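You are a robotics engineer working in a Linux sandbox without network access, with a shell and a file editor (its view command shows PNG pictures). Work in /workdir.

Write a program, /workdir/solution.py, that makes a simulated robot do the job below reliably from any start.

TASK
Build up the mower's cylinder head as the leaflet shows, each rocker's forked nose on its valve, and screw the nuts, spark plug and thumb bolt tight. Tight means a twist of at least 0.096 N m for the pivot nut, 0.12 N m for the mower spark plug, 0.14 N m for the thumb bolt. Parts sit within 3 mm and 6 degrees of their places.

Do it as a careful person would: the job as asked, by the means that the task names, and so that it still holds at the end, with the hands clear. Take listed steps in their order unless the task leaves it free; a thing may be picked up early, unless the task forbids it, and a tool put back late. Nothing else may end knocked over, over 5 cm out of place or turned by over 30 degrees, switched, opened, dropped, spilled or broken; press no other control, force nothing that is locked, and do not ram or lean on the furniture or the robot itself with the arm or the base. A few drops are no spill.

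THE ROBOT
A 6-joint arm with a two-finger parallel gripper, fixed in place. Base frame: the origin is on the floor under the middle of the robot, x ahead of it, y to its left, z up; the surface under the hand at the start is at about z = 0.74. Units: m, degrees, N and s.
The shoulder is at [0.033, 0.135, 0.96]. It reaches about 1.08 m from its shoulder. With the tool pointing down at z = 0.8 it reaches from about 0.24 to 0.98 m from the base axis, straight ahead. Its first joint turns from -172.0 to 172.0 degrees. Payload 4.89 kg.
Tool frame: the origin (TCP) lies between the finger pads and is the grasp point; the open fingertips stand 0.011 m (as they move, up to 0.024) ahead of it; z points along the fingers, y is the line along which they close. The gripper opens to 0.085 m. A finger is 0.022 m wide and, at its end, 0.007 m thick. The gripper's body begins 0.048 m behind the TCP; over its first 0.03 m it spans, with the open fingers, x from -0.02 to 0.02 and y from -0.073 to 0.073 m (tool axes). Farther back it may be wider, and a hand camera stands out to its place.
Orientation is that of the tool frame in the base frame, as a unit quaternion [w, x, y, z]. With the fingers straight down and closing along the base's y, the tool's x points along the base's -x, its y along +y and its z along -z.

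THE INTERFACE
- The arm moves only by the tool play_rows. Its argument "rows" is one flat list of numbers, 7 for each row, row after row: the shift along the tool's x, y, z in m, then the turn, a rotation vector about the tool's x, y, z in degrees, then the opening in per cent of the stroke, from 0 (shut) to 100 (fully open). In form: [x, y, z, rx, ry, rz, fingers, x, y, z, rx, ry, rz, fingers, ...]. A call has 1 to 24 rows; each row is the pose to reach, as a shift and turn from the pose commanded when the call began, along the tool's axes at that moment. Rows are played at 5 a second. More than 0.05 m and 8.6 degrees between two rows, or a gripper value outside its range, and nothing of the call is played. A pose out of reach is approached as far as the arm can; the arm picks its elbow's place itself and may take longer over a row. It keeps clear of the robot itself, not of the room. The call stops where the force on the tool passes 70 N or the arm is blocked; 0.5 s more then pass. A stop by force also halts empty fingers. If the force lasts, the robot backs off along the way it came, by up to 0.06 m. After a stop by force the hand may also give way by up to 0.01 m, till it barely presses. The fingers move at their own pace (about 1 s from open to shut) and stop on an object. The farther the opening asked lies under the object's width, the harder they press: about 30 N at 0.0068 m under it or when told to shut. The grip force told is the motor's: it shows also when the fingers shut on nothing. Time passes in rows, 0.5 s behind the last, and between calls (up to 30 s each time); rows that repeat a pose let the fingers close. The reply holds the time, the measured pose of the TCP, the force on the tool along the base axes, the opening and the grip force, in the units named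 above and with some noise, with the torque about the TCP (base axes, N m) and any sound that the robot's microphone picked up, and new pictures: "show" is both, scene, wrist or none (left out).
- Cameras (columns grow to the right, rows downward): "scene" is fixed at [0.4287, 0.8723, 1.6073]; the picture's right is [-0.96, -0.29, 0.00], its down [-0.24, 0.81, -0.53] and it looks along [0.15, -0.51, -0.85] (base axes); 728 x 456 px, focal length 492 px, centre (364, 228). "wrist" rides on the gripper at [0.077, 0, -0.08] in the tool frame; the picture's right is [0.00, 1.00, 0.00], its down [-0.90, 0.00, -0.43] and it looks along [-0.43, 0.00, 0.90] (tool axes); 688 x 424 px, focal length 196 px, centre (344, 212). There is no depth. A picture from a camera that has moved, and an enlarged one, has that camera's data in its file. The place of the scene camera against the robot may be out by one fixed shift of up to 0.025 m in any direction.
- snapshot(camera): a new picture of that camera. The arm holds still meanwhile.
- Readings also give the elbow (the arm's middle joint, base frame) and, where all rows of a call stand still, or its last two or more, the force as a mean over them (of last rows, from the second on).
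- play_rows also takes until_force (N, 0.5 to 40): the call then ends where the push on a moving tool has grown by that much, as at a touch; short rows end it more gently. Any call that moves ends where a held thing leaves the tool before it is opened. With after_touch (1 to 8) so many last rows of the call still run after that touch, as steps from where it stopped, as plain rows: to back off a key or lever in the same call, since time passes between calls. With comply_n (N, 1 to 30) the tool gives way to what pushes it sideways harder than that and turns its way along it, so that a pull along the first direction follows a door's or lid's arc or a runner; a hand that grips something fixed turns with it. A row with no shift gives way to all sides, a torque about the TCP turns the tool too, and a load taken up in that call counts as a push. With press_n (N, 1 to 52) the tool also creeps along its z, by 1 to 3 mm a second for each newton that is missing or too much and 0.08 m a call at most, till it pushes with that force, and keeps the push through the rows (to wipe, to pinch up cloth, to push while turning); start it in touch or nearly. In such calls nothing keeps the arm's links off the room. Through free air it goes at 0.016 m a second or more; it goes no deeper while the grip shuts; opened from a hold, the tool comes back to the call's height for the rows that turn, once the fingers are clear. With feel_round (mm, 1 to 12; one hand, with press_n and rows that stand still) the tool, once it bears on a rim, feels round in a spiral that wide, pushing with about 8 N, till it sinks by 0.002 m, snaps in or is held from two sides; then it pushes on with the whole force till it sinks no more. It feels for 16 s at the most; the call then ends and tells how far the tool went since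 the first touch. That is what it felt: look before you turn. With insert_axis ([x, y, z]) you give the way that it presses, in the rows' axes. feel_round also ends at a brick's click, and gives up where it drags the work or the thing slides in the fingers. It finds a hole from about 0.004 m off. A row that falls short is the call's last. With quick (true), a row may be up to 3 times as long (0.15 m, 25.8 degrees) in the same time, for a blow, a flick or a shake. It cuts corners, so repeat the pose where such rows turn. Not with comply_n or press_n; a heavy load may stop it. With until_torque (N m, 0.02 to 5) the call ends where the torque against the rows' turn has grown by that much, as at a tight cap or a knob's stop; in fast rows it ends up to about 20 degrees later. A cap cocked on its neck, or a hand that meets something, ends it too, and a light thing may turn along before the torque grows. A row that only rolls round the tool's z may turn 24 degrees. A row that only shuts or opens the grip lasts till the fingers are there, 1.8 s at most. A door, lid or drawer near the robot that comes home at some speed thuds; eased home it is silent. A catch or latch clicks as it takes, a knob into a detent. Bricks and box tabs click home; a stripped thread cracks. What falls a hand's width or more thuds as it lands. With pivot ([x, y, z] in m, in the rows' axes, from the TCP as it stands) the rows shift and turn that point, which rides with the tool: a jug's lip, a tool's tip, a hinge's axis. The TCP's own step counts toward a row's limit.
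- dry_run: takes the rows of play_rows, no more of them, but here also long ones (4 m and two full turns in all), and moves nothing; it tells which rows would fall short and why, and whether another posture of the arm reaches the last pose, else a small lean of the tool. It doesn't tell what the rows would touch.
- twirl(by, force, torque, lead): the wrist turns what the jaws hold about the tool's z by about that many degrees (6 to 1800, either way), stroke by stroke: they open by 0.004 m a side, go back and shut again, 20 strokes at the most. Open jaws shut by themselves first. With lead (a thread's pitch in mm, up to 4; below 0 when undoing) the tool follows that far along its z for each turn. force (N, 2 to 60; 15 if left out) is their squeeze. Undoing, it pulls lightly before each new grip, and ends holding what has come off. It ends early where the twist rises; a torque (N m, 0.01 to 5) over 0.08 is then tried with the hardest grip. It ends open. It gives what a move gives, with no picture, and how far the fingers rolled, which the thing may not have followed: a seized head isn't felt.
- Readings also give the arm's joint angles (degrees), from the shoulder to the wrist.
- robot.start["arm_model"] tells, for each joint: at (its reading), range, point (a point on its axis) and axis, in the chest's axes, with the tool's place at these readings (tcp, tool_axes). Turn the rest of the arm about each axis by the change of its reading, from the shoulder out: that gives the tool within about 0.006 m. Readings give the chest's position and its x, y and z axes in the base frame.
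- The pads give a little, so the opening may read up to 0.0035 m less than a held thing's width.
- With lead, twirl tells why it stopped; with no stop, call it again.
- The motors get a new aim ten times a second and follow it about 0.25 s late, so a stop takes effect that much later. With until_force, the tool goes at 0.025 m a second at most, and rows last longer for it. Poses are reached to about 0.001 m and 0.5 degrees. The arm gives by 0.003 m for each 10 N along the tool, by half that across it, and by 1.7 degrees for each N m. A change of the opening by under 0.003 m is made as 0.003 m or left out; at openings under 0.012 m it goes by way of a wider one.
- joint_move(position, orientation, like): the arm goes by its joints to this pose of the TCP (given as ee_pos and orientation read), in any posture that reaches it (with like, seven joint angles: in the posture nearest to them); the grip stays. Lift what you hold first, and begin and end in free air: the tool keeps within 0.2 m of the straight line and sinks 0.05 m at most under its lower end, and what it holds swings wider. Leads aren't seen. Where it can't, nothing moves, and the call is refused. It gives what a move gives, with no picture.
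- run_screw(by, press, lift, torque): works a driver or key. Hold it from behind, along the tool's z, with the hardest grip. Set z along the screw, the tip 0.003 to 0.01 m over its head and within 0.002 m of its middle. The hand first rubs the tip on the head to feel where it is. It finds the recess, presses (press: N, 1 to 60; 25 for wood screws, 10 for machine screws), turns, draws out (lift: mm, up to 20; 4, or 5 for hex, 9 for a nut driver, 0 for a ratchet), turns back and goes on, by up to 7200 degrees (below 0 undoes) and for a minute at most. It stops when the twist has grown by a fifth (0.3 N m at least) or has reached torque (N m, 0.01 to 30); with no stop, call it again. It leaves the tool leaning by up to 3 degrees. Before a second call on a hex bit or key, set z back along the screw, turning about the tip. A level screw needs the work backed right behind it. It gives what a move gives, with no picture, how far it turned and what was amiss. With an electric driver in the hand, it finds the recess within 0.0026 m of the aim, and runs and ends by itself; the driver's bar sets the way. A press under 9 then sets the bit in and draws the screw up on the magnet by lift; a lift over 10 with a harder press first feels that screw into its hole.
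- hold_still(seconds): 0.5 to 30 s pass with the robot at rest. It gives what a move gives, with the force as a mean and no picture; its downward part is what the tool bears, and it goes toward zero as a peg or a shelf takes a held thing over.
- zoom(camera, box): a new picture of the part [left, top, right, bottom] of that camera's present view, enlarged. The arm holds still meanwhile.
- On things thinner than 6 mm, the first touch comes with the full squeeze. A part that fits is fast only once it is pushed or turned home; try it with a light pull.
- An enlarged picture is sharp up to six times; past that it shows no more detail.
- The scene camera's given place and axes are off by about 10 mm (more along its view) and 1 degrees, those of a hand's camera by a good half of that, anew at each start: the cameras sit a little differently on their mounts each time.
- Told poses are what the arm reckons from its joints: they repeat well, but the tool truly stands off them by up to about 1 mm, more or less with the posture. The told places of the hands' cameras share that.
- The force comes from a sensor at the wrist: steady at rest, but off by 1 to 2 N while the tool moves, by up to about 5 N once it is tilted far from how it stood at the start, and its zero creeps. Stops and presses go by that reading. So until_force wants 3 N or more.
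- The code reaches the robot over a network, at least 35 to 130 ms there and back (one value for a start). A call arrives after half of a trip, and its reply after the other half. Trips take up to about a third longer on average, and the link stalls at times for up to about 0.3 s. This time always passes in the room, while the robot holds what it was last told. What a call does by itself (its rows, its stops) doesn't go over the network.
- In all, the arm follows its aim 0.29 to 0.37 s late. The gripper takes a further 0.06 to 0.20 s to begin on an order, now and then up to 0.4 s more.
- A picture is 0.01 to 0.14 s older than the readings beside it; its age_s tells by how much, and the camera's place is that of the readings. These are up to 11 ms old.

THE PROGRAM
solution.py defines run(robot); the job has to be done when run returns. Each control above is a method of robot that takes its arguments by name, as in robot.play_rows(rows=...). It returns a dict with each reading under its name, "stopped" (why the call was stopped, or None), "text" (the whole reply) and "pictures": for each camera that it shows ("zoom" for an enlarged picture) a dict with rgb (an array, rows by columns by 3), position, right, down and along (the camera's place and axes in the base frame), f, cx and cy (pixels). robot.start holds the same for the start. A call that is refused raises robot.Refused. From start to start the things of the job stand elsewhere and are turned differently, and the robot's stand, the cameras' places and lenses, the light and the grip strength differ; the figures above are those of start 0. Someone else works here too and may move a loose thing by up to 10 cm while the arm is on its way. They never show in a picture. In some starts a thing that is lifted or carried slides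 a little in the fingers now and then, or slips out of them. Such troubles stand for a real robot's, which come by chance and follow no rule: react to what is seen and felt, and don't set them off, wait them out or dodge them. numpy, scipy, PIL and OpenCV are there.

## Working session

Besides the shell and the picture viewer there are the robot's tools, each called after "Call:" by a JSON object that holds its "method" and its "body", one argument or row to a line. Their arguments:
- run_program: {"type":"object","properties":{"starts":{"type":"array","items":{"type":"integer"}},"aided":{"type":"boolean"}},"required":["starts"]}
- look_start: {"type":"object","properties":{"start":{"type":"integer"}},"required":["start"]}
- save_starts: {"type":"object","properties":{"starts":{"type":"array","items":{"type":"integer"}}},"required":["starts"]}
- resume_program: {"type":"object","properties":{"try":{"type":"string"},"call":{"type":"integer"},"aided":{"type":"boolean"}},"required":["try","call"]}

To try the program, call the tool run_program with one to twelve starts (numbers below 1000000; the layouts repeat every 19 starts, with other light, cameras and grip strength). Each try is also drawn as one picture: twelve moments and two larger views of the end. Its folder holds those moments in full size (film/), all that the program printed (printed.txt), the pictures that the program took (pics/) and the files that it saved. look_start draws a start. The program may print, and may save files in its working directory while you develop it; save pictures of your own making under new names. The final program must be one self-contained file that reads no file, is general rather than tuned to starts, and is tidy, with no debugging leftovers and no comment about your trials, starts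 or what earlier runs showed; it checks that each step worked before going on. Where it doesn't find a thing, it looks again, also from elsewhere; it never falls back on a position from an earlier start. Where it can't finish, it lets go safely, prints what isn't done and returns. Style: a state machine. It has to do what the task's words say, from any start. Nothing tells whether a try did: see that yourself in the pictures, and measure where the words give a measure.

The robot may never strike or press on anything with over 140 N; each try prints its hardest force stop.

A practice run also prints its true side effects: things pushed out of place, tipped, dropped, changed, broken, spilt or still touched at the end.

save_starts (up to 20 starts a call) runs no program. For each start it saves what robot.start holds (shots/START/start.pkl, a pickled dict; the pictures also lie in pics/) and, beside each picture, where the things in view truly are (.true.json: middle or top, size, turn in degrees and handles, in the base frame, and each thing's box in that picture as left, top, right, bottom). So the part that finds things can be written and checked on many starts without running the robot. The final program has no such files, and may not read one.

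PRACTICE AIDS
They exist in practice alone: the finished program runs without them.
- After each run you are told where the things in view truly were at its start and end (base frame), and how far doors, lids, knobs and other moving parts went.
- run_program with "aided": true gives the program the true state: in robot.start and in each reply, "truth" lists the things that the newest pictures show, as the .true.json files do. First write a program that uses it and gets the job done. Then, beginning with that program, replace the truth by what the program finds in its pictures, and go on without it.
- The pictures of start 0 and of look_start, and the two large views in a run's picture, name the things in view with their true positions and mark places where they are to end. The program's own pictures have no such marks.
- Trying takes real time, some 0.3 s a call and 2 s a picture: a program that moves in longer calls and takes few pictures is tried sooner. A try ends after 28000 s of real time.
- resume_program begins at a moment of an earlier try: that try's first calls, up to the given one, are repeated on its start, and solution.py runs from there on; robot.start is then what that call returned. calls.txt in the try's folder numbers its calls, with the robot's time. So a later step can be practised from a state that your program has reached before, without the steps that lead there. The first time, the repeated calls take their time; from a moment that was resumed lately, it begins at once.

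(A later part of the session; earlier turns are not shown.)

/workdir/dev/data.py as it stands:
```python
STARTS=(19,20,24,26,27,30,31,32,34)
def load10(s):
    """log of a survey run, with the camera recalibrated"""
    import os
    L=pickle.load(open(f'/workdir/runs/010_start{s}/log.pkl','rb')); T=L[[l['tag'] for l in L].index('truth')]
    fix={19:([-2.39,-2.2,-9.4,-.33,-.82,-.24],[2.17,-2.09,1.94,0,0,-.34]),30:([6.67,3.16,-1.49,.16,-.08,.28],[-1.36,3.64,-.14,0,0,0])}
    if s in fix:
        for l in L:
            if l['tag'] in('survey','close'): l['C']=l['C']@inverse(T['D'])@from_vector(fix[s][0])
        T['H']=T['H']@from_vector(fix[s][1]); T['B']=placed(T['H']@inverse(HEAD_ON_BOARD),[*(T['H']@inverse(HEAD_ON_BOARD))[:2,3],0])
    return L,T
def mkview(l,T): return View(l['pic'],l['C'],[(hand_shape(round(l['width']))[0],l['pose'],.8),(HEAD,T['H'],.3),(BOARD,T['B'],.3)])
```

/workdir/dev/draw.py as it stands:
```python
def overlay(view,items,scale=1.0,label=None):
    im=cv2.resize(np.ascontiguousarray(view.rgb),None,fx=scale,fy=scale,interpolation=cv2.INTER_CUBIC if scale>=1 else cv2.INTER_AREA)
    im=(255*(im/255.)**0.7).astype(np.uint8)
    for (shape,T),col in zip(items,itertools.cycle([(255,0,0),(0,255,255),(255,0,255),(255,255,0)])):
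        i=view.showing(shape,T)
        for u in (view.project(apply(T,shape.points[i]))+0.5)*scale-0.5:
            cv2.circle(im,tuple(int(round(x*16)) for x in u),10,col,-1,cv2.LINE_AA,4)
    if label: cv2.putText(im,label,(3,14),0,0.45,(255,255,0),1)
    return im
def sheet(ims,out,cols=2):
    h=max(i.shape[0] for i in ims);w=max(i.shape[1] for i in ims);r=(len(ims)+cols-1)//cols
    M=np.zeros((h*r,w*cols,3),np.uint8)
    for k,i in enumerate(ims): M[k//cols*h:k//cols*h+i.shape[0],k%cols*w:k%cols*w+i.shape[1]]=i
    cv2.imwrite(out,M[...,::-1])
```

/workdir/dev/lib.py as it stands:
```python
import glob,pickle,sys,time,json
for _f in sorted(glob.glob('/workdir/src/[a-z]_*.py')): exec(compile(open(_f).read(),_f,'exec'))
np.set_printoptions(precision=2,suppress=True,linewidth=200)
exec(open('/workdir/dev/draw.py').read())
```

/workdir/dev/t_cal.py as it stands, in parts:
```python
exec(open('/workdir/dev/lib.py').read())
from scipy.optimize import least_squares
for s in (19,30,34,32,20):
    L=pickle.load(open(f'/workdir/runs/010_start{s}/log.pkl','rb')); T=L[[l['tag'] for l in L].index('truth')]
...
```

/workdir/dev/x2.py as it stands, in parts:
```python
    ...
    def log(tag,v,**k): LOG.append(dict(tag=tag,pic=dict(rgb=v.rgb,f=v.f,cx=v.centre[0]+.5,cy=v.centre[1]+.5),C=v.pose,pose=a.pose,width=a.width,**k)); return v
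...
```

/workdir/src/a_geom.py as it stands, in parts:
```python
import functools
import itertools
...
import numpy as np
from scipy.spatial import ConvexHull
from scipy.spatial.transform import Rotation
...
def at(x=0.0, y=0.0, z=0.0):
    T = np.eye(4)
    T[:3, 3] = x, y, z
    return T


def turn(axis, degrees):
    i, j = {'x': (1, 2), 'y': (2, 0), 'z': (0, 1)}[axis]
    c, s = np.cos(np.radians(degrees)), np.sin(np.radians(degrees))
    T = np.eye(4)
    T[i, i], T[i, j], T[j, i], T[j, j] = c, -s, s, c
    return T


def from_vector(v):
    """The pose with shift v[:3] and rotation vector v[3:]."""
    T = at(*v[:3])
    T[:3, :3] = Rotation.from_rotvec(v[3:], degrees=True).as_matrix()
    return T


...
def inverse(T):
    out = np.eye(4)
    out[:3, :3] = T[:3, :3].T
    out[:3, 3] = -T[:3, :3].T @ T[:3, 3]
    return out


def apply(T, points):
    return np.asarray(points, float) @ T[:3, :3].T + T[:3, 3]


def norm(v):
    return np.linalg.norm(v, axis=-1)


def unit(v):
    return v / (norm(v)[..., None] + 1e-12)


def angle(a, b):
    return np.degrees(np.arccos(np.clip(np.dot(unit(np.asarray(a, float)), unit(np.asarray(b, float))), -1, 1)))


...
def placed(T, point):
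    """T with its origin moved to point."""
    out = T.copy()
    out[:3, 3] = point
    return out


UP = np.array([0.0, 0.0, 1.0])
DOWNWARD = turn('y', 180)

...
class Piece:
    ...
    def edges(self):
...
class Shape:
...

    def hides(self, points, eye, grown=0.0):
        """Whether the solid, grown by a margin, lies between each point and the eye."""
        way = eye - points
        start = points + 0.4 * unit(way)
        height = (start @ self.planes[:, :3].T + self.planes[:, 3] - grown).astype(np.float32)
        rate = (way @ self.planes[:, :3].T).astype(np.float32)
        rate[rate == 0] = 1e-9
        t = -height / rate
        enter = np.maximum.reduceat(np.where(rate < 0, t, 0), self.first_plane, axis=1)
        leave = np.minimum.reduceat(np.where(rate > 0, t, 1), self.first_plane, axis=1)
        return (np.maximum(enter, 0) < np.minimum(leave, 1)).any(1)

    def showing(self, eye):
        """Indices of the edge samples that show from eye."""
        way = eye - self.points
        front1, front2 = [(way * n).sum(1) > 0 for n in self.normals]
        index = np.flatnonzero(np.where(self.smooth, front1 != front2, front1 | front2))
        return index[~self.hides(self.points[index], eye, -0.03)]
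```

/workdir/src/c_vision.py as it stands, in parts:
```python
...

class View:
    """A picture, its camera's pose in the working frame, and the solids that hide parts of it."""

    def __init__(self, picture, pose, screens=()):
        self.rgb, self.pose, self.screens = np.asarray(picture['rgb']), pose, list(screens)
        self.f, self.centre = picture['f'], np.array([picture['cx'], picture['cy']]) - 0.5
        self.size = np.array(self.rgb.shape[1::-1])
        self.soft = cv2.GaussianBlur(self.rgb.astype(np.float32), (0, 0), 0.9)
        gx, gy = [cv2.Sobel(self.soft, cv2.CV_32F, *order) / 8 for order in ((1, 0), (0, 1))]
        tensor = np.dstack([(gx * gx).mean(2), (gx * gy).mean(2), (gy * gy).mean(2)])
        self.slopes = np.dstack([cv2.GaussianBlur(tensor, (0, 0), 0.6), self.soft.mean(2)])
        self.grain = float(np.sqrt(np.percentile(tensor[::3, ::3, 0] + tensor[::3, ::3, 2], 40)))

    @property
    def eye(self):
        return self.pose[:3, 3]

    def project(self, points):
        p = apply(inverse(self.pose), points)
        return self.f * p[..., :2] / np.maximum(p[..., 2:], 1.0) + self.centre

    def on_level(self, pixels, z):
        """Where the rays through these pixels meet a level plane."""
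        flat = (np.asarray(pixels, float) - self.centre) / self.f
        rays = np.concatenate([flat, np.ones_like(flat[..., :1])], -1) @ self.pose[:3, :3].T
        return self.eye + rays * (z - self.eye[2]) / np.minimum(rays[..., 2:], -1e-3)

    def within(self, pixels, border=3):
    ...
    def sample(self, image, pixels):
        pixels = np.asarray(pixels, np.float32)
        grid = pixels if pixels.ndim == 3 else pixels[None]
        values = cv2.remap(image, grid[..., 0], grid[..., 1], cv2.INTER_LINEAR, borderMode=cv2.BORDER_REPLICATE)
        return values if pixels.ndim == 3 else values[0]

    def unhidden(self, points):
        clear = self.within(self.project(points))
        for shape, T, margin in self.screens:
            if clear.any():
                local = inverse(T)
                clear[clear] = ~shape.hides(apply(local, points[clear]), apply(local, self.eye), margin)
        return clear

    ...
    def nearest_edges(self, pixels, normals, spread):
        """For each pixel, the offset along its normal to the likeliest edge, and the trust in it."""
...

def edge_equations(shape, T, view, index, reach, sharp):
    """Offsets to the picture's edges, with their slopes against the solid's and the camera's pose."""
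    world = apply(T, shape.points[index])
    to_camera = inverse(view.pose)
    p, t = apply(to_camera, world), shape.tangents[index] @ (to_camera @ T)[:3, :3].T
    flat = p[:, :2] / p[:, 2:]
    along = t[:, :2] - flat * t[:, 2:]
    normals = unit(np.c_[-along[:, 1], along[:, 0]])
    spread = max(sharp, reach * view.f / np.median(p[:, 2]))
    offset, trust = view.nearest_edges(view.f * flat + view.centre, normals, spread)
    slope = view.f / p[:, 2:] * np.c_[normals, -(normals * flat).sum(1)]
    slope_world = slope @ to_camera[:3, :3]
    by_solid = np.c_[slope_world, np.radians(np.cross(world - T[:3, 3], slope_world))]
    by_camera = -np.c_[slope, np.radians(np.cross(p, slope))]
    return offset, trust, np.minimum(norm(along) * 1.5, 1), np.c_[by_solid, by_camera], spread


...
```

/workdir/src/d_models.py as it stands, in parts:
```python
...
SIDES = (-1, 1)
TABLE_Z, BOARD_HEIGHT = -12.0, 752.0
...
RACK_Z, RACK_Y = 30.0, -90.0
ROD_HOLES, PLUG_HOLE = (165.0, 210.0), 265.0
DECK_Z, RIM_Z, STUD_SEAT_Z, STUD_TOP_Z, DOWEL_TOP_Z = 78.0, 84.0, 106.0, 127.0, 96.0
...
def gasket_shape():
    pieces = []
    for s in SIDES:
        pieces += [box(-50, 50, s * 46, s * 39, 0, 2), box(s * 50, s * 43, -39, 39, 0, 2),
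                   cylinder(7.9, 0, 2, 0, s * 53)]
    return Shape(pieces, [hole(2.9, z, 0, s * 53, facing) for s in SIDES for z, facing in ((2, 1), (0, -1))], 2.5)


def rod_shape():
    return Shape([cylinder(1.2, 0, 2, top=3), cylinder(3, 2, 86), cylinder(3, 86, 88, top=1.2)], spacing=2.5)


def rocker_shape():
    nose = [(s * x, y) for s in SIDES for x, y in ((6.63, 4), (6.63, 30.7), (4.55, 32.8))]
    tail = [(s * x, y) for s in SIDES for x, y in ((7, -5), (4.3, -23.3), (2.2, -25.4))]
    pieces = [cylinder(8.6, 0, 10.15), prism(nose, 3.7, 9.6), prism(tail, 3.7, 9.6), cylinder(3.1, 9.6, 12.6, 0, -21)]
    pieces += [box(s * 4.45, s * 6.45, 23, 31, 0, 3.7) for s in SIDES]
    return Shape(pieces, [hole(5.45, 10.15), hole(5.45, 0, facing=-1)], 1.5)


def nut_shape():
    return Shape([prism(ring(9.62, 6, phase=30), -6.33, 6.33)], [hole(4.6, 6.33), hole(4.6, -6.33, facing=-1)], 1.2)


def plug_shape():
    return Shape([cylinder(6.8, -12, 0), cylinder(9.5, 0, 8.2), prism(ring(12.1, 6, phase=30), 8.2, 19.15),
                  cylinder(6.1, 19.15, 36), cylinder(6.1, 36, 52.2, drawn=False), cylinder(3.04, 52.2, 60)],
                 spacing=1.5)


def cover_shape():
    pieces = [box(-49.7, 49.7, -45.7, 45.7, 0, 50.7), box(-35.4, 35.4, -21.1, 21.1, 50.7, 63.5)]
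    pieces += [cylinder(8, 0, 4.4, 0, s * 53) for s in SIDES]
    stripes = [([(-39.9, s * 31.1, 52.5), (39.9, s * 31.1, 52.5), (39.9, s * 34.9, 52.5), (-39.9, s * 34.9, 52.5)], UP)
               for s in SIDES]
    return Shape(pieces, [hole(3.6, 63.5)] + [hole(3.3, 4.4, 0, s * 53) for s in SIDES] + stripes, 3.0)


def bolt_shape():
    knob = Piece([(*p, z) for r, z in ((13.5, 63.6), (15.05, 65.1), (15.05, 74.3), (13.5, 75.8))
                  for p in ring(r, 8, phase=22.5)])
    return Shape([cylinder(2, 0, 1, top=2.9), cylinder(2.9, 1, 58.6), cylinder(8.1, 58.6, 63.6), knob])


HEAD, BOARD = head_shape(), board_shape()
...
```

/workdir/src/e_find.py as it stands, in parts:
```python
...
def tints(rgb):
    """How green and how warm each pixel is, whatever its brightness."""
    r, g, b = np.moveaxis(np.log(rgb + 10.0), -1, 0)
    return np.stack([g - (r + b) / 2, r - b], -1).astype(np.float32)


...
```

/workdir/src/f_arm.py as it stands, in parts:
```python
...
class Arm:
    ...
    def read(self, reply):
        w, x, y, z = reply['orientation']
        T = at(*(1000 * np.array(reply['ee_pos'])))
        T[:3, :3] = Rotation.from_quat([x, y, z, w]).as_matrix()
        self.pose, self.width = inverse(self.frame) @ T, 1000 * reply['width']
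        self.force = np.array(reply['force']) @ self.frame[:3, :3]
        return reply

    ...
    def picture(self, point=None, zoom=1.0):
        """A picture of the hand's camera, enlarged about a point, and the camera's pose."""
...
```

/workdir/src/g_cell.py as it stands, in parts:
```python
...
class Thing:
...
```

```bash
cd /workdir; python3 - <<'EOF'
p='/workdir/src/a_geom.py'; s=open(p).read()
old=s[s.index("    def hides(self, points, eye, grown=0.0):"):s.index("    def showing(self, eye):")]
new='''    def hides(self, points, eye, grown=0.0):
        """Whether the solid, grown by a margin, lies between each point and the eye."""
        way = eye - points
        near = norm(np.cross(self.middle - eye, unit(way))) < self.radius + 2 * abs(grown)
        start = points[near] + 0.4 * unit(way[near])
        height = (start @ self.planes[:, :3].T + self.planes[:, 3] - grown).astype(np.float32)
        rate = (way[near] @ self.planes[:, :3].T).astype(np.float32)
        rate[rate == 0] = 1e-9
        t = -height / rate
        enter = np.maximum.reduceat(np.where(rate < 0, t, 0), self.first_plane, axis=1)
        leave = np.minimum.reduceat(np.where(rate > 0, t, 1), self.first_plane, axis=1)
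        near[near] = (np.maximum(enter, 0) < np.minimum(leave, 1)).any(1)
        return near

'''
s=s.replace(old,new)
s=s.replace('''UP = np.array([0.0, 0.0, 1.0])
''','''def tipping(a, b):
    """The least turn that takes direction a to direction b."""
    axis = np.cross(a, b)
    if norm(axis) < 1e-9:
        axis = np.cross(a, np.roll(a, 1) + 0.1)
    return from_vector(np.r_[0, 0, 0, unit(axis) * angle(a, b)])


UP = np.array([0.0, 0.0, 1.0])
''')
s=s.replace("from scipy.spatial import ConvexHull","from scipy.optimize import least_squares\nfrom scipy.spatial import ConvexHull")
open(p,'w').write(s)

p='/workdir/src/c_vision.py'; s=open(p).read()
s=s[:s.index("def edge_equations")]
s=s.replace('''        self.rgb, self.pose, self.screens = np.asarray(picture['rgb']), pose, list(screens)
        self.f, self.centre = picture['f'], np.array([picture['cx'], picture['cy']]) - 0.5
        self.size = np.array(self.rgb.shape[1::-1])
        self.soft = cv2.GaussianBlur(self.rgb.astype(np.float32), (0, 0), 0.9)
        gx, gy = [cv2.Sobel(self.soft, cv2.CV_32F, *order) / 8 for order in ((1, 0), (0, 1))]
        tensor = np.dstack([(gx * gx).mean(2), (gx * gy).mean(2), (gy * gy).mean(2)])
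        self.slopes = np.dstack([cv2.GaussianBlur(tensor, (0, 0), 0.6), self.soft.mean(2)])
        self.grain = float(np.sqrt(np.percentile(tensor[::3, ::3, 0] + tensor[::3, ::3, 2], 40)))
''','''        self.rgb, self.pose, self.screens = np.asarray(picture['rgb']), pose, list(screens)
        self.f, self.centre = picture['f'], np.array([picture['cx'], picture['cy']]) - 0.5
        self.size = np.array(self.rgb.shape[1::-1])
        self.soft, self.slopes, self.grain = gradients(self.rgb.astype(np.float32))
''')
s=s.replace('''class View:
''','''def gradients(rgb):
    """The softened picture, its gradient tensor with its brightness, and the level of its grain."""
    soft = cv2.GaussianBlur(rgb, (0, 0), 0.9)
    gx, gy = [cv2.Sobel(soft, cv2.CV_32F, *order) / 8 for order in ((1, 0), (0, 1))]
    tensor = np.dstack([(gx * gx).mean(2), (gx * gy).mean(2), (gy * gy).mean(2)])
    grain = float(np.sqrt(np.percentile(tensor[::3, ::3, 0] + tensor[::3, ::3, 2], 40)))
    return soft, np.dstack([cv2.GaussianBlur(tensor, (0, 0), 0.6), soft.mean(2)]), grain


class View:
''')
s=s.replace('''    def on_level(self, pixels, z):
        """Where the rays through these pixels meet a level plane."""
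        flat = (np.asarray(pixels, float) - self.centre) / self.f
        rays = np.concatenate([flat, np.ones_like(flat[..., :1])], -1) @ self.pose[:3, :3].T
        return self.eye + rays * (z - self.eye[2]) / np.minimum(rays[..., 2:], -1e-3)
''','''    def ray(self, pixel):
        return unit(self.pose[:3, :3] @ np.r_[(pixel - self.centre) / self.f, 1])
''')
s+='''def edge_equations(shape, T, view, index, reach):
    """Offsets to the picture's edges, with their slopes against the solid's pose."""
    world = apply(T, shape.points[index])
    to_camera = inverse(view.pose)
    p, t = apply(to_camera, world), shape.tangents[index] @ (to_camera @ T)[:3, :3].T
    flat = p[:, :2] / p[:, 2:]
    along = t[:, :2] - flat * t[:, 2:]
    normals = unit(np.c_[-along[:, 1], along[:, 0]])
    spread = max(1.2, reach * view.f / np.median(p[:, 2]))
    offset, trust = view.nearest_edges(view.f * flat + view.centre, normals, spread)
    slope = view.f / p[:, 2:] * np.c_[normals, -(normals * flat).sum(1)] @ to_camera[:3, :3]
    slope = np.c_[slope, np.radians(np.cross(world - apply(T, shape.middle), slope))]
    return offset, trust, np.minimum(norm(along) * 1.5, 1), slope, np.full(len(index), spread)


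def fit(shape, guess, views, leeway, reach=2.0):
    """Move a solid until its edges lie on the pictures' edges.

    leeway is the expected error of the guess (3 shifts, 3 turns), reach the distance in mm at
    which edges are first sought.  Returns the share of the edges that was found, and the pose.
    """
    stiffness, pivot = 1 / np.array(leeway, float) ** 2, at(*apply(guess, shape.middle))
    x, T, score = np.zeros(6), guess, 0.0
    for k, now in enumerate([reach * 0.62 ** k for k in range(20) if reach * 0.62 ** k > 0.13] + [0.0] * 3):
        if k % 3 == 0:
            seen = [(v, v.showing(shape, T)) for v in views]
        parts = [edge_equations(shape, T, v, index, now) for v, index in seen if len(index) > 8]
        if not parts:
            return 0.0, guess
        offset, trust, weight, slope, spread = map(np.concatenate, zip(*parts))
        score, step = float(trust @ weight / (weight.sum() + 3)), np.zeros(6)
        for _ in range(3):
            w = trust * weight / (spread ** 2 + 4 * (offset - slope @ step) ** 2)
            step = np.linalg.solve(slope.T * w @ slope + np.diag(stiffness), slope.T @ (w * offset) - stiffness * x)
        x += step
        T = pivot @ from_vector(x) @ inverse(pivot) @ guess
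    return score, T


class EdgeField:
    """A coarse map of the edge directions about a point, to try many poses of a solid against."""

    def __init__(self, view, shape, point, cell, span):
        self.view, self.shape = view, shape
        per_mm = view.f / max(apply(inverse(view.pose), point)[2], 20)
        self.scale = min(1.0, 1 / (cell * per_mm))
        small = cv2.resize(view.rgb.astype(np.float32), None, fx=self.scale, fy=self.scale, interpolation=cv2.INTER_AREA)
        _, slopes, grain = gradients(small)
        xx, xy, yy, light = np.moveaxis(slopes, -1, 0)
        doubled = xx - yy + 2j * xy
        steps = int(np.ceil(span * per_mm * self.scale))
        self.border = 2 * steps + 2
        self.field = np.pad(doubled / (abs(doubled) + (grain + 0.03 * light + 0.5) ** 2), self.border)
        self.shifts = np.array(list(itertools.product(range(-steps, steps + 1), repeat=2)))
        self.shifts = self.shifts[norm(self.shifts) <= steps + 0.5]
        self.margin = steps + 1

    def match(self, T):
        """How well the solid matches when shifted at best, and the ray through its middle then."""
        view, shape = self.view, self.shape
        index = shape.showing(apply(inverse(T), view.eye))
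        index = index[::1 + len(index) // 300]
        pixels = view.project(apply(T, shape.points[index]))
        along = (view.project(apply(T, shape.points[index] + shape.tangents[index])) - pixels) @ (1, 1j)
        cells = np.round((pixels + 0.5) * self.scale - 0.5).astype(int) + self.border
        cells = np.clip(cells, self.margin, np.array(self.field.shape[::-1]) - 1 - self.margin)
        stride = (1, self.field.shape[1])
        weights = abs(along) / (abs(along).max() + 1e-9)
        values = self.field.ravel()[(self.shifts @ stride)[:, None] + cells @ stride]
        scores = (values @ (-weights * np.exp(-2j * np.angle(along))).astype(np.complex64)).real / weights.sum() ** 0.8
        best = scores.argmax()
        return scores[best], view.ray(view.project(apply(T, shape.middle)) + self.shifts[best] / self.scale)


def search(shape, guesses, views, span, leeway, tries=5):
    """The best of many rough poses, each shifted by up to span and the likeliest fitted."""
    cell = float(np.clip(shape.radius / 30, 0.55, 2.0))
    fields = [EdgeField(v, shape, apply(guesses[0], shape.middle), cell, span) for v in views]
    ranked = []
    for T in guesses:
        scores, rays = zip(*[field.match(T) for field in fields])
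        across = [np.eye(3) - np.outer(ray, ray) for ray in rays]
        middle, hold = apply(T, shape.middle), np.diag([0.001, 0.001, 0.02])
        moved = np.linalg.solve(sum(across) + hold, sum(A @ v.eye for A, v in zip(across, views)) + hold @ middle)
        miss = max(norm(A @ (moved - v.eye)) for A, v in zip(across, views))
        ranked.append((sum(scores) * (1 - 0.05 * max(0, miss / cell - 1.5)), at(*(moved - middle)) @ T))
    ranked.sort(key=lambda entry: -entry[0])
    return max((fit(shape, T, views, leeway, 2.2 * cell) for _, T in ranked[:tries]), key=lambda result: result[0])


def calibrate(views, heads, expected):
    """The error of the camera's mount and the head's pose that agree best with the head as each view saw it."""
    points = HEAD.points[::25]
    seen = [v.project(apply(T, points)) for v, T in zip(views, heads)]

    def misses(x):
        H, out = expected @ from_vector(x[6:]), [x * (0.1, 0.1, 0.1, 1, 1, 1, 0.01, 0.01, 2, 10, 10, 0.1)]
        for v, pixels in zip(views, seen):
            p = apply(inverse(v.pose @ from_vector(x[:6])) @ H, points)
            out.append((p[:, :2] - (pixels - v.centre) / v.f * p[:, 2:]).ravel())
        return np.concatenate(out)

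    result = least_squares(misses, np.zeros(12))
    return np.sqrt(np.mean(result.fun[12:] ** 2)), from_vector(result.x[:6]), expected @ from_vector(result.x[6:])
'''
open(p,'w').write(s)
EOF
cat > src/d_parts.py <<'EOF'


# ---------------------------------------------------------------- the kinds of parts

def spins(step, whole=360):
    return [turn('z', yaw) for yaw in np.arange(0, whole, step)]


def both_ways_up(turns, middle):
    return turns + [T @ at(z=2 * middle) @ turn('x', 180) for T in turns]


def slanted(degrees, yaw=0):
    """A direction so many degrees off a part's axis."""
    return (turn('z', yaw) @ turn('y', degrees))[:3, 2]


class Pinch:
    """A place to take a part: the point between the pads, the line they close along, the width there.

    depths tells how far the fingertips may reach past the point, the best first.
    """

    def __init__(self, point, closing, width, depths, penalty=0.0):
        self.point, self.closing = np.array(point, float), np.array(closing, float)
        self.width, self.depths, self.penalty = width, depths, penalty


def all_round(z, step, widths, depths, penalty=0.0):
    """Pinches across a part's axis; with two widths, every other one is across corners."""
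    return [Pinch((0, 0, z), turn('z', yaw)[:3, 0], widths[k % len(widths)], depths, penalty + 1.5 * (k % len(widths)))
            for k, yaw in enumerate(np.arange(0, 180, step))]


class Kind:
    """What the program knows about one sort of part."""

    def __init__(self, name, shape, colour, spread, spot, rests, pinches, turns, entry,
                 anchor=None, is_round=False, righting=(), thread=None):
        self.name, self.shape = name, shape
        self.colour, self.spread = np.array(colour), np.array(spread)   # green, warm and light, against the board's
        self.spot, self.anchor = spot, shape.middle if anchor is None else np.array(anchor, float)
        self.rests = rests          # directions that may point up, each with the turn after which it looks the same
        self.pinches = pinches
        self.turns = turns          # the turns that leave it as good on its seat
        self.entry = entry          # the height over its seat where it may first touch
        self.is_round = is_round
        self.righting = righting    # directions to set it down by, their slack, and the steps then left to stand right
        self.thread = thread


Thread = collections.namedtuple('Thread', 'lead torque ride grip')
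X, Y = np.eye(3)[:2]
STEEL = (-0.04, 0.09)

GASKET = Kind(
    'gasket', gasket_shape(), (0.46, -0.11, 0), (0.11, 0.15, 1), 30, [(UP, 180)],
    [Pinch((s * 46.5, y, 1), X, 7, (4, 0.7), y == 0) for s in SIDES for y in (-21, 0, 21)]
    + [Pinch((x, s * 42.5, 1), Y, 7, (4, 0.7), 1) for s in SIDES for x in (-24, 24)],
    both_ways_up(spins(180), 1), 12)
ROD = Kind(
    'push rod', rod_shape(), (*STEEL, 0), (0.035, 0.06, 1), 5, [(UP, 1)] + [(slanted(a), 180) for a in (90, 80)],
    all_round(79, 30, [6], (9, 4, 2)) + all_round(9, 30, [6], (9, 4, 2)),
    both_ways_up(spins(15), 44), 57, is_round=True)
ROCKER = Kind(
    'rocker', rocker_shape(), (0.24, 1.1, 0), (0.08, 0.35, 1), 7,
    [(slanted(a, 90), 360) for a in (0, 180, 20, -20, 160, 200)] + [(X, 360), (-X, 360)],
    [Pinch((0, 0, 5.1), X, 17.9, (3.6, 2)), Pinch((0, 3.7, 6.6), Y, 58.3, (3.5, 2, 0.5), 4)],
    [np.eye(4)], 21, righting=[(UP, 28, 0), (X, 10, 1), (-X, 10, 1)])
NUT = Kind(
    'nut', nut_shape(), (*STEEL, -0.7), (0.035, 0.06, 0.6), 6, [(UP, 60), (X, 180)],
    all_round(0, 30, [16.8, 19.2], (1.6, 3.5)),
    both_ways_up(spins(15), 0), 11, righting=[(UP, 28, 0), (-UP, 28, 0)], thread=Thread(1.25, 0.18, 8.5, -1.6))
PLUG = Kind(
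    'spark plug', plug_shape(), (-0.02, 0.17, 0.65), (0.04, 0.08, 0.4), 6, [(UP, 60), (slanted(95), 360), (slanted(85), 360)],
    all_round(13.7, 30, [21, 24.2], (4.5, 7, 2)) + all_round(42, 30, [12.2], (8, 4), 3),
    spins(15), 12, anchor=(0, 0, 34), thread=Thread(1.25, 0.22, 10.5, 9.2))
COVER = Kind(
    'cover', cover_shape(), (*STEEL, -0.7), (0.035, 0.06, 0.6), 30, [(UP, 180)],
    [Pinch((0, 0, 57.5), Y, 42.2, (3.5,)), Pinch((0, 0, 57.5), X, 70.8, (3.5,), 2)],
    spins(180), 10, anchor=(0, 0, 50))
BOLT = Kind(
    'thumb bolt', bolt_shape(), (-0.04, 1.7, -0.1), (0.15, 0.45, 1), 8,
    [(slanted(a), 360) for a in (80, 91, 69, 102)] + [(slanted(80, 22.5), 360), (UP, 45)],
    all_round(69.7, 22.5, [27.8, 30], (5, 8, 2.5)),
    spins(15), 58, anchor=(0, 0, 68), thread=Thread(1.0, 0.25, 7.0, 64.7))

STEPS = [(GASKET, at(z=RIM_Z)), *[(ROD, at(s * 26, -24, 21.7)) for s in SIDES],
         *[(ROCKER, at(s * 26, -3, 106)) for s in SIDES], *[(NUT, at(s * 26, -3, 122.5)) for s in SIDES],
         (PLUG, at(88, 0, DECK_Z)), (COVER, at(z=86)), (BOLT, at(z=91.4))]
STORED = [(GASKET, at(-250, 35, 9)), (PLUG, at(265, RACK_Y, RACK_Z)),
          *[(ROD, at(x, RACK_Y, 3) @ turn('x', -3)) for x in ROD_HOLES]]
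EOF
sed -i 's/^import functools/import collections\nimport functools/' src/a_geom.py
python3 - <<'EOF'
p='/workdir/src/e_find.py'; s=open(p).read()
s=s.replace('''    """How green and how warm each pixel is, whatever its brightness."""
    r, g, b = np.moveaxis(np.log(rgb + 10.0), -1, 0)
    return np.stack([g - (r + b) / 2, r - b], -1).astype(np.float32)
''','''    """How green, how warm and how light each pixel is."""
    r, g, b = np.moveaxis(np.log(rgb + 10.0), -1, 0)
    return np.stack([g - (r + b) / 2, r - b, (r + g + b) / 3], -1).astype(np.float32)
''')
s+='''

class Survey:
    """Views of the whole bench, laid on its surface to tell where each kind's colour stands out."""

    CELL = 2.5

    def __init__(self, views, board, head):
        self.views, self.head = views, head
        x, y = np.meshgrid(np.arange(-480, 480, self.CELL), np.arange(-215, 200, self.CELL))
        self.ground = apply(board.pose, np.stack([x, y, np.full_like(x, TABLE_Z)], -1))
        for thing, index in ((board, 0), (board, 1), (head, 2), (head, 0)):
            corners = thing.shape.pieces[index].corners
            local = apply(inverse(thing.pose), self.ground)[..., :2]
            under = np.all((local > corners[:, :2].min(0)) & (local < corners[:, :2].max(0)), -1)
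            self.ground[under, 2] = apply(thing.pose, corners)[:, 2].max()
        bare = (np.abs(x) < 360) & (np.abs(y) < 125) & (self.ground[..., 2] < 5)
        self.seen = [v.unhidden((self.ground + 9 * UP).reshape(-1, 3)).reshape(x.shape) for v in views]
        self.tints = [tints(v.soft) for v in views]
        on_board = [v.sample(t, v.project(self.ground))[seen & bare] for v, t, seen in zip(views, self.tints, self.seen)]
        usual = np.median(np.vstack(on_board), 0)
        for t, colours in zip(self.tints, on_board):
            t -= np.r_[usual[:2], np.median(colours[:, 2]) if len(colours) > 500 else usual[2]].astype(np.float32)

    def leads(self, kind):
        """The points where a part of this kind may lie, the likeliest first, each with its promise."""
        points = self.ground + (kind.anchor[2] if kind is COVER else 8) * UP
        total, count = 0.0, 0.3
        for v, t, seen in zip(self.views, self.tints, self.seen):
            like = np.exp(-0.5 * (((t - kind.colour) / kind.spread) ** 2).sum(-1)).astype(np.float32)
            total, count = total + seen * v.sample(like, v.project(points)), count + seen
        size = kind.spot / self.CELL
        promise = cv2.GaussianBlur(total / count, (0, 0), size * (1.5 if kind is GASKET else 1))
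        if kind.spot < 20:
            promise -= cv2.GaussianBlur(total / count, (0, 0), 2.5 * size)
        peaks = (promise == cv2.dilate(promise, np.ones((int(4 * size),) * 2))) & (promise > 0.008)
        promise = promise * np.where(self.ground[..., 2] > 5, 0.4, 1)
        order = np.argsort(-promise[peaks])
        return list(zip(promise[peaks][order], points[peaks][order]))

    def showing(self, point):
        """The two views that show a point best."""
        views = [v for v in self.views if v.unhidden(point[None] + 5 * UP)[0]]
        return sorted(views, key=lambda v: np.abs(v.project(point) / v.size - 0.5).max())[:2]


def attitudes(kind, thorough=False):
    """The ways a part of this kind may lie."""
    rests = kind.rests
    if thorough:
        rests = [(slanted(np.degrees(np.arccos(1 - (2 * k + 1) / 90)), 137.5 * k), 360) for k in range(90)]
    step = float(np.clip(400 / kind.shape.radius, 6, 15)) * (1.3 if thorough else 1)
    return [spin @ tipping(up, UP) for up, period in rests for spin in spins(step, period)]


def recognise(kind, anchor, views, span, thorough=False):
    """The score and the pose of a part whose anchor is near a point."""
    guesses = [placed(R, anchor - R[:3, :3] @ kind.anchor) for R in attitudes(kind, thorough)]
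    return search(kind.shape, guesses, views, span, (4, 4, 4, 10, 10, 10), 12 if thorough else 6)
'''
open(p,'w').write(s)
EOF
cat > dev/t_find.py <<'EOF'
exec(open('/workdir/dev/lib.py').read()); exec(open('/workdir/dev/data.py').read())
KN={'gasket':GASKET,'rocker':ROCKER,'nut':NUT,'valve':COVER,'bolt':BOLT,'plug':PLUG,'rod':ROD}
for s in map(int,sys.argv[1:]):
    L,T=load10(s); t=time.time()
    S=Survey([mkview(l,T) for l in L if l['tag']=='survey'],Thing(BOARD,T['B']),Thing(HEAD,T['H'])); print(s,'survey',round(time.time()-t,1))
    for key in('gasket','rocker','nut','valve','bolt'):
        k=KN[key]; true=[P[:3,3] for n,P,_,_ in T['things'] if key in n]; t=time.time(); o=''
        for pr,p in S.leads(k)[:len(true)+2]:
            vs=S.showing(p); sc,P=recognise(k,p,vs,k.spot+4) if vs else (0,np.eye(4)); d=min(norm(apply(P,k.shape.middle)-x) for x in true)
            o+=f" [{pr:.2f} s{sc:.2f} v{len(vs)} "+(f"OK {d:.1f} t{angle(P[:3,2],UP):.0f}]" if d<8 else f"x {apply(inverse(T['B']),p).round()}]")
        print('  ',key,f'{time.time()-t:.0f}s',o)
EOF
python3 dev/t_find.py 19 20 27 30
```

```text
19 survey 0.7
   gasket 1s  [0.10 s0.86 v2 OK 0.9 t0] [0.08 s0.08 v2 x [477. -65.  -4.]] [0.06 s0.26 v2 x [ 17. 198.  -4.]]
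   rocker 2s  [0.22 s0.72 v2 OK 1.7 t5] [0.20 s0.75 v2 OK 1.3 t1] [0.19 s0.72 v2 OK 1.7 t5] [0.18 s0.75 v2 OK 1.2 t0]
   nut 0s  [0.24 s0.57 v1 x [   2. -195.   -4.]] [0.21 s0.73 v2 OK 1.5 t1] [0.20 s0.44 v2 x [-468.  100.   -4.]] [0.18 s0.27 v2 x [280. -62.   8.]]
   valve 1s  [0.59 s0.78 v2 OK 0.8 t0] [0.32 s0.14 v1 x [  15. -215.   38.]] [0.21 s0.18 v1 x [-480.   88.   38.]]
   bolt 1s  [0.28 s0.56 v2 OK 3.2 t90] [0.03 s0.29 v2 x [-188.   73.    8.]] [0.02 s0.27 v2 x [207. -92.  38.]]
20 survey 0.7
   gasket 1s  [0.10 s0.78 v2 OK 1.4 t0] [0.06 s0.05 v2 x [478.  -7.  -4.]] [0.04 s0.11 v2 x [-387.  198.   -4.]]
   rocker 1s  [0.34 s0.70 v2 OK 1.4 t2] [0.29 s0.73 v1 OK 2.7 t176] [0.25 s0.73 v1 OK 3.5 t176] [0.04 s0.53 v2 x [-227.   73.    8.]]
   nut 0s  [0.21 s0.71 v2 OK 1.4 t89] [0.19 s0.38 v2 x [-467.  100.   -4.]] [0.16 s0.52 v2 x [268.  18.   8.]] [0.16 s0.43 v2 x [355.  93.   8.]]
   valve 1s  [0.54 s0.72 v2 OK 0.7 t0] [0.14 s0.14 v2 x [-440.   90.   38.]] [0.10 s0.24 v2 x [  8. -17. 128.]]
   bolt 1s  [0.32 s0.61 v2 OK 0.8 t80] [0.03 s0.46 v2 x [-185.   73.    8.]] [0.03 s0.30 v2 x [-327.  -87.    8.]]
27 survey 0.6
   gasket 1s  [0.10 s0.82 v2 OK 0.6 t0] [0.08 s0.08 v2 x [477. -70.  -4.]] [0.03 s0.16 v2 x [-450. -125.   -4.]]
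   rocker 1s  [0.35 s0.75 v2 OK 4.1 t20] [0.33 s0.68 v2 OK 1.1 t3] [0.09 s0.43 v1 x [-458.  197.   -4.]] [0.02 s0.25 v2 x [162. -88.  38.]]
   nut 1s  [0.22 s0.34 v2 x [-465.  100.   -4.]] [0.17 s0.79 v2 OK 0.3 t1] [0.16 s0.75 v2 OK 0.9 t1] [0.16 s0.32 v2 x [277.  15.   8.]]
   valve 1s  [0.47 s0.75 v2 OK 0.4 t0] [0.23 s0.16 v2 x [  55. -215.   38.]] [0.20 s0.08 v1 x [-128. -215.   38.]]
   bolt 1s  [0.28 s0.58 v2 OK 1.9 t80] [0.04 s0.29 v2 x [460. 197.  -4.]] [0.03 s0.45 v2 x [-128.  -78.    8.]]
30 survey 0.6
   gasket 1s  [0.09 s0.84 v2 OK 1.0 t0] [0.05 s0.03 v1 x [477. -62.  -4.]] [0.05 s0.07 v2 x [477.  53.  -4.]]
   rocker 1s  [0.28 s0.74 v1 x [-350. -152.   -4.]] [0.27 s0.65 v1 OK 3.8 t2] [0.25 s0.71 v2 OK 0.7 t19] [0.10 s0.44 v1 x [-473.  198.   -4.]]
   nut 0s  [0.21 s0.42 v2 x [-463.  115.   -4.]] [0.20 s0.70 v2 OK 2.8 t0] [0.18 s0.73 v1 OK 3.3 t1] [0.15 s0.46 v2 x [342. -32.   8.]]
   valve 1s  [0.54 s0.83 v2 OK 1.3 t0] [0.26 s0.23 v1 x [  52. -215.   38.]] [0.15 s0.14 v2 x [-443.  100.   38.]]
   bolt 1s  [0.29 s0.57 v2 OK 1.0 t80] [0.08 s0.35 v2 x [465. 198.  -4.]] [0.04 s0.32 v2 x [ -15. -140.   -4.]]
```

```bash
cd /workdir; cat > dev/t_close.py <<'EOF'
exec(open('/workdir/dev/lib.py').read()); exec(open('/workdir/dev/data.py').read())
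KN={'gasket':GASKET,'rocker':ROCKER,'nut':NUT,'valve':COVER,'bolt':BOLT,'plug':PLUG,'rod':ROD}
rng=np.random.default_rng(1); ims=[]
for s in STARTS:
    L,T=load10(s); o=''; t=time.time()
    for i,(n,P,tilt,size) in enumerate(T['things']):
        vs=[mkview(l,T) for l in L if l['tag']=='close' and l['i']==i]
        if not vs: continue
        k=[KN[x] for x in KN if x in n][0]; p=P[:3,3]+rng.normal(size=3)*2
        guesses=[placed(R,p-R[:3,:3]@k.shape.middle) for R in attitudes(k)]
        sc,Q=search(k.shape,guesses,vs,8,(4,4,4,10,10,10),6)
        one=[fit(k.shape,Q,[v],(2,2,2,4,4,4),1.5)[1] for v in vs]
        o+=f" {k.name[-3:]} {sc:.2f} d{norm(apply(Q,k.shape.middle)-P[:3,3]):.1f} t{angle(Q[:3,2],UP):.0f}/{tilt}"
        if sc<.6 or k is BOLT and s<27:
            for v in vs: ims.append(overlay(v,[(k.shape,Q)],.8,f'{s} {sc:.2f}')[20:320,125:425])
    print(s,f'{time.time()-t:.0f}s',o)
sheet(ims[:16],'/workdir/v/a.png',4)
EOF
python3 dev/t_close.py
```

```text
19 2s  ker 0.61 d0.9 t0/0 ker 0.63 d1.1 t1/0 ver 0.81 d1.3 t1/0 nut 0.56 d0.2 t1/0 nut 0.73 d1.5 t90/90 olt 0.61 d1.6 t92/92
20 2s  ker 0.66 d1.4 t0/0 ker 0.65 d0.7 t177/177 ver 0.71 d0.4 t0/0 nut 0.68 d1.8 t90/90 nut 0.54 d1.2 t88/90 olt 0.54 d1.2 t80/80
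24 2s  ker 0.66 d1.1 t2/0 ker 0.71 d1.7 t0/0 ver 0.82 d0.8 t0/0 nut 0.66 d0.9 t1/0 nut 0.70 d1.6 t1/0 olt 0.69 d0.5 t69/69
26 2s  ker 0.61 d1.1 t5/0 ker 0.64 d1.8 t1/0 ver 0.82 d1.5 t1/0 nut 0.66 d1.4 t2/0 nut 0.68 d1.7 t0/0 olt 0.62 d2.0 t79/79
27 2s  ker 0.66 d0.2 t1/0 ker 0.62 d1.5 t1/0 ver 0.78 d0.8 t0/0 nut 0.66 d0.8 t0/0 nut 0.74 d1.3 t1/0 olt 0.57 d0.7 t79/79
30 2s  ker 0.65 d1.0 t1/0 ker 0.64 d0.5 t18/18 ver 0.76 d0.8 t0/0 nut 0.72 d0.8 t1/0 nut 0.76 d0.8 t1/0 olt 0.65 d0.4 t79/79
31 2s  ker 0.70 d0.8 t1/0 ker 0.65 d1.1 t1/0 ver 0.82 d0.9 t0/0 nut 0.73 d1.6 t89/90 nut 0.78 d1.5 t1/0 olt 0.65 d0.8 t80/80
32 2s  ker 0.70 d0.4 t1/0 ker 0.69 d0.7 t3/0 ver 0.76 d0.7 t0/0 nut 0.74 d0.9 t0/0 nut 0.72 d0.6 t90/90 olt 0.58 d0.8 t90/90
34 2s  ker 0.66 d0.9 t0/0 ker 0.68 d1.4 t1/0 ver 0.79 d0.9 t0/0 nut 0.66 d1.7 t90/90 nut 0.77 d1.3 t0/0 olt 0.67 d0.8 t92/92
```

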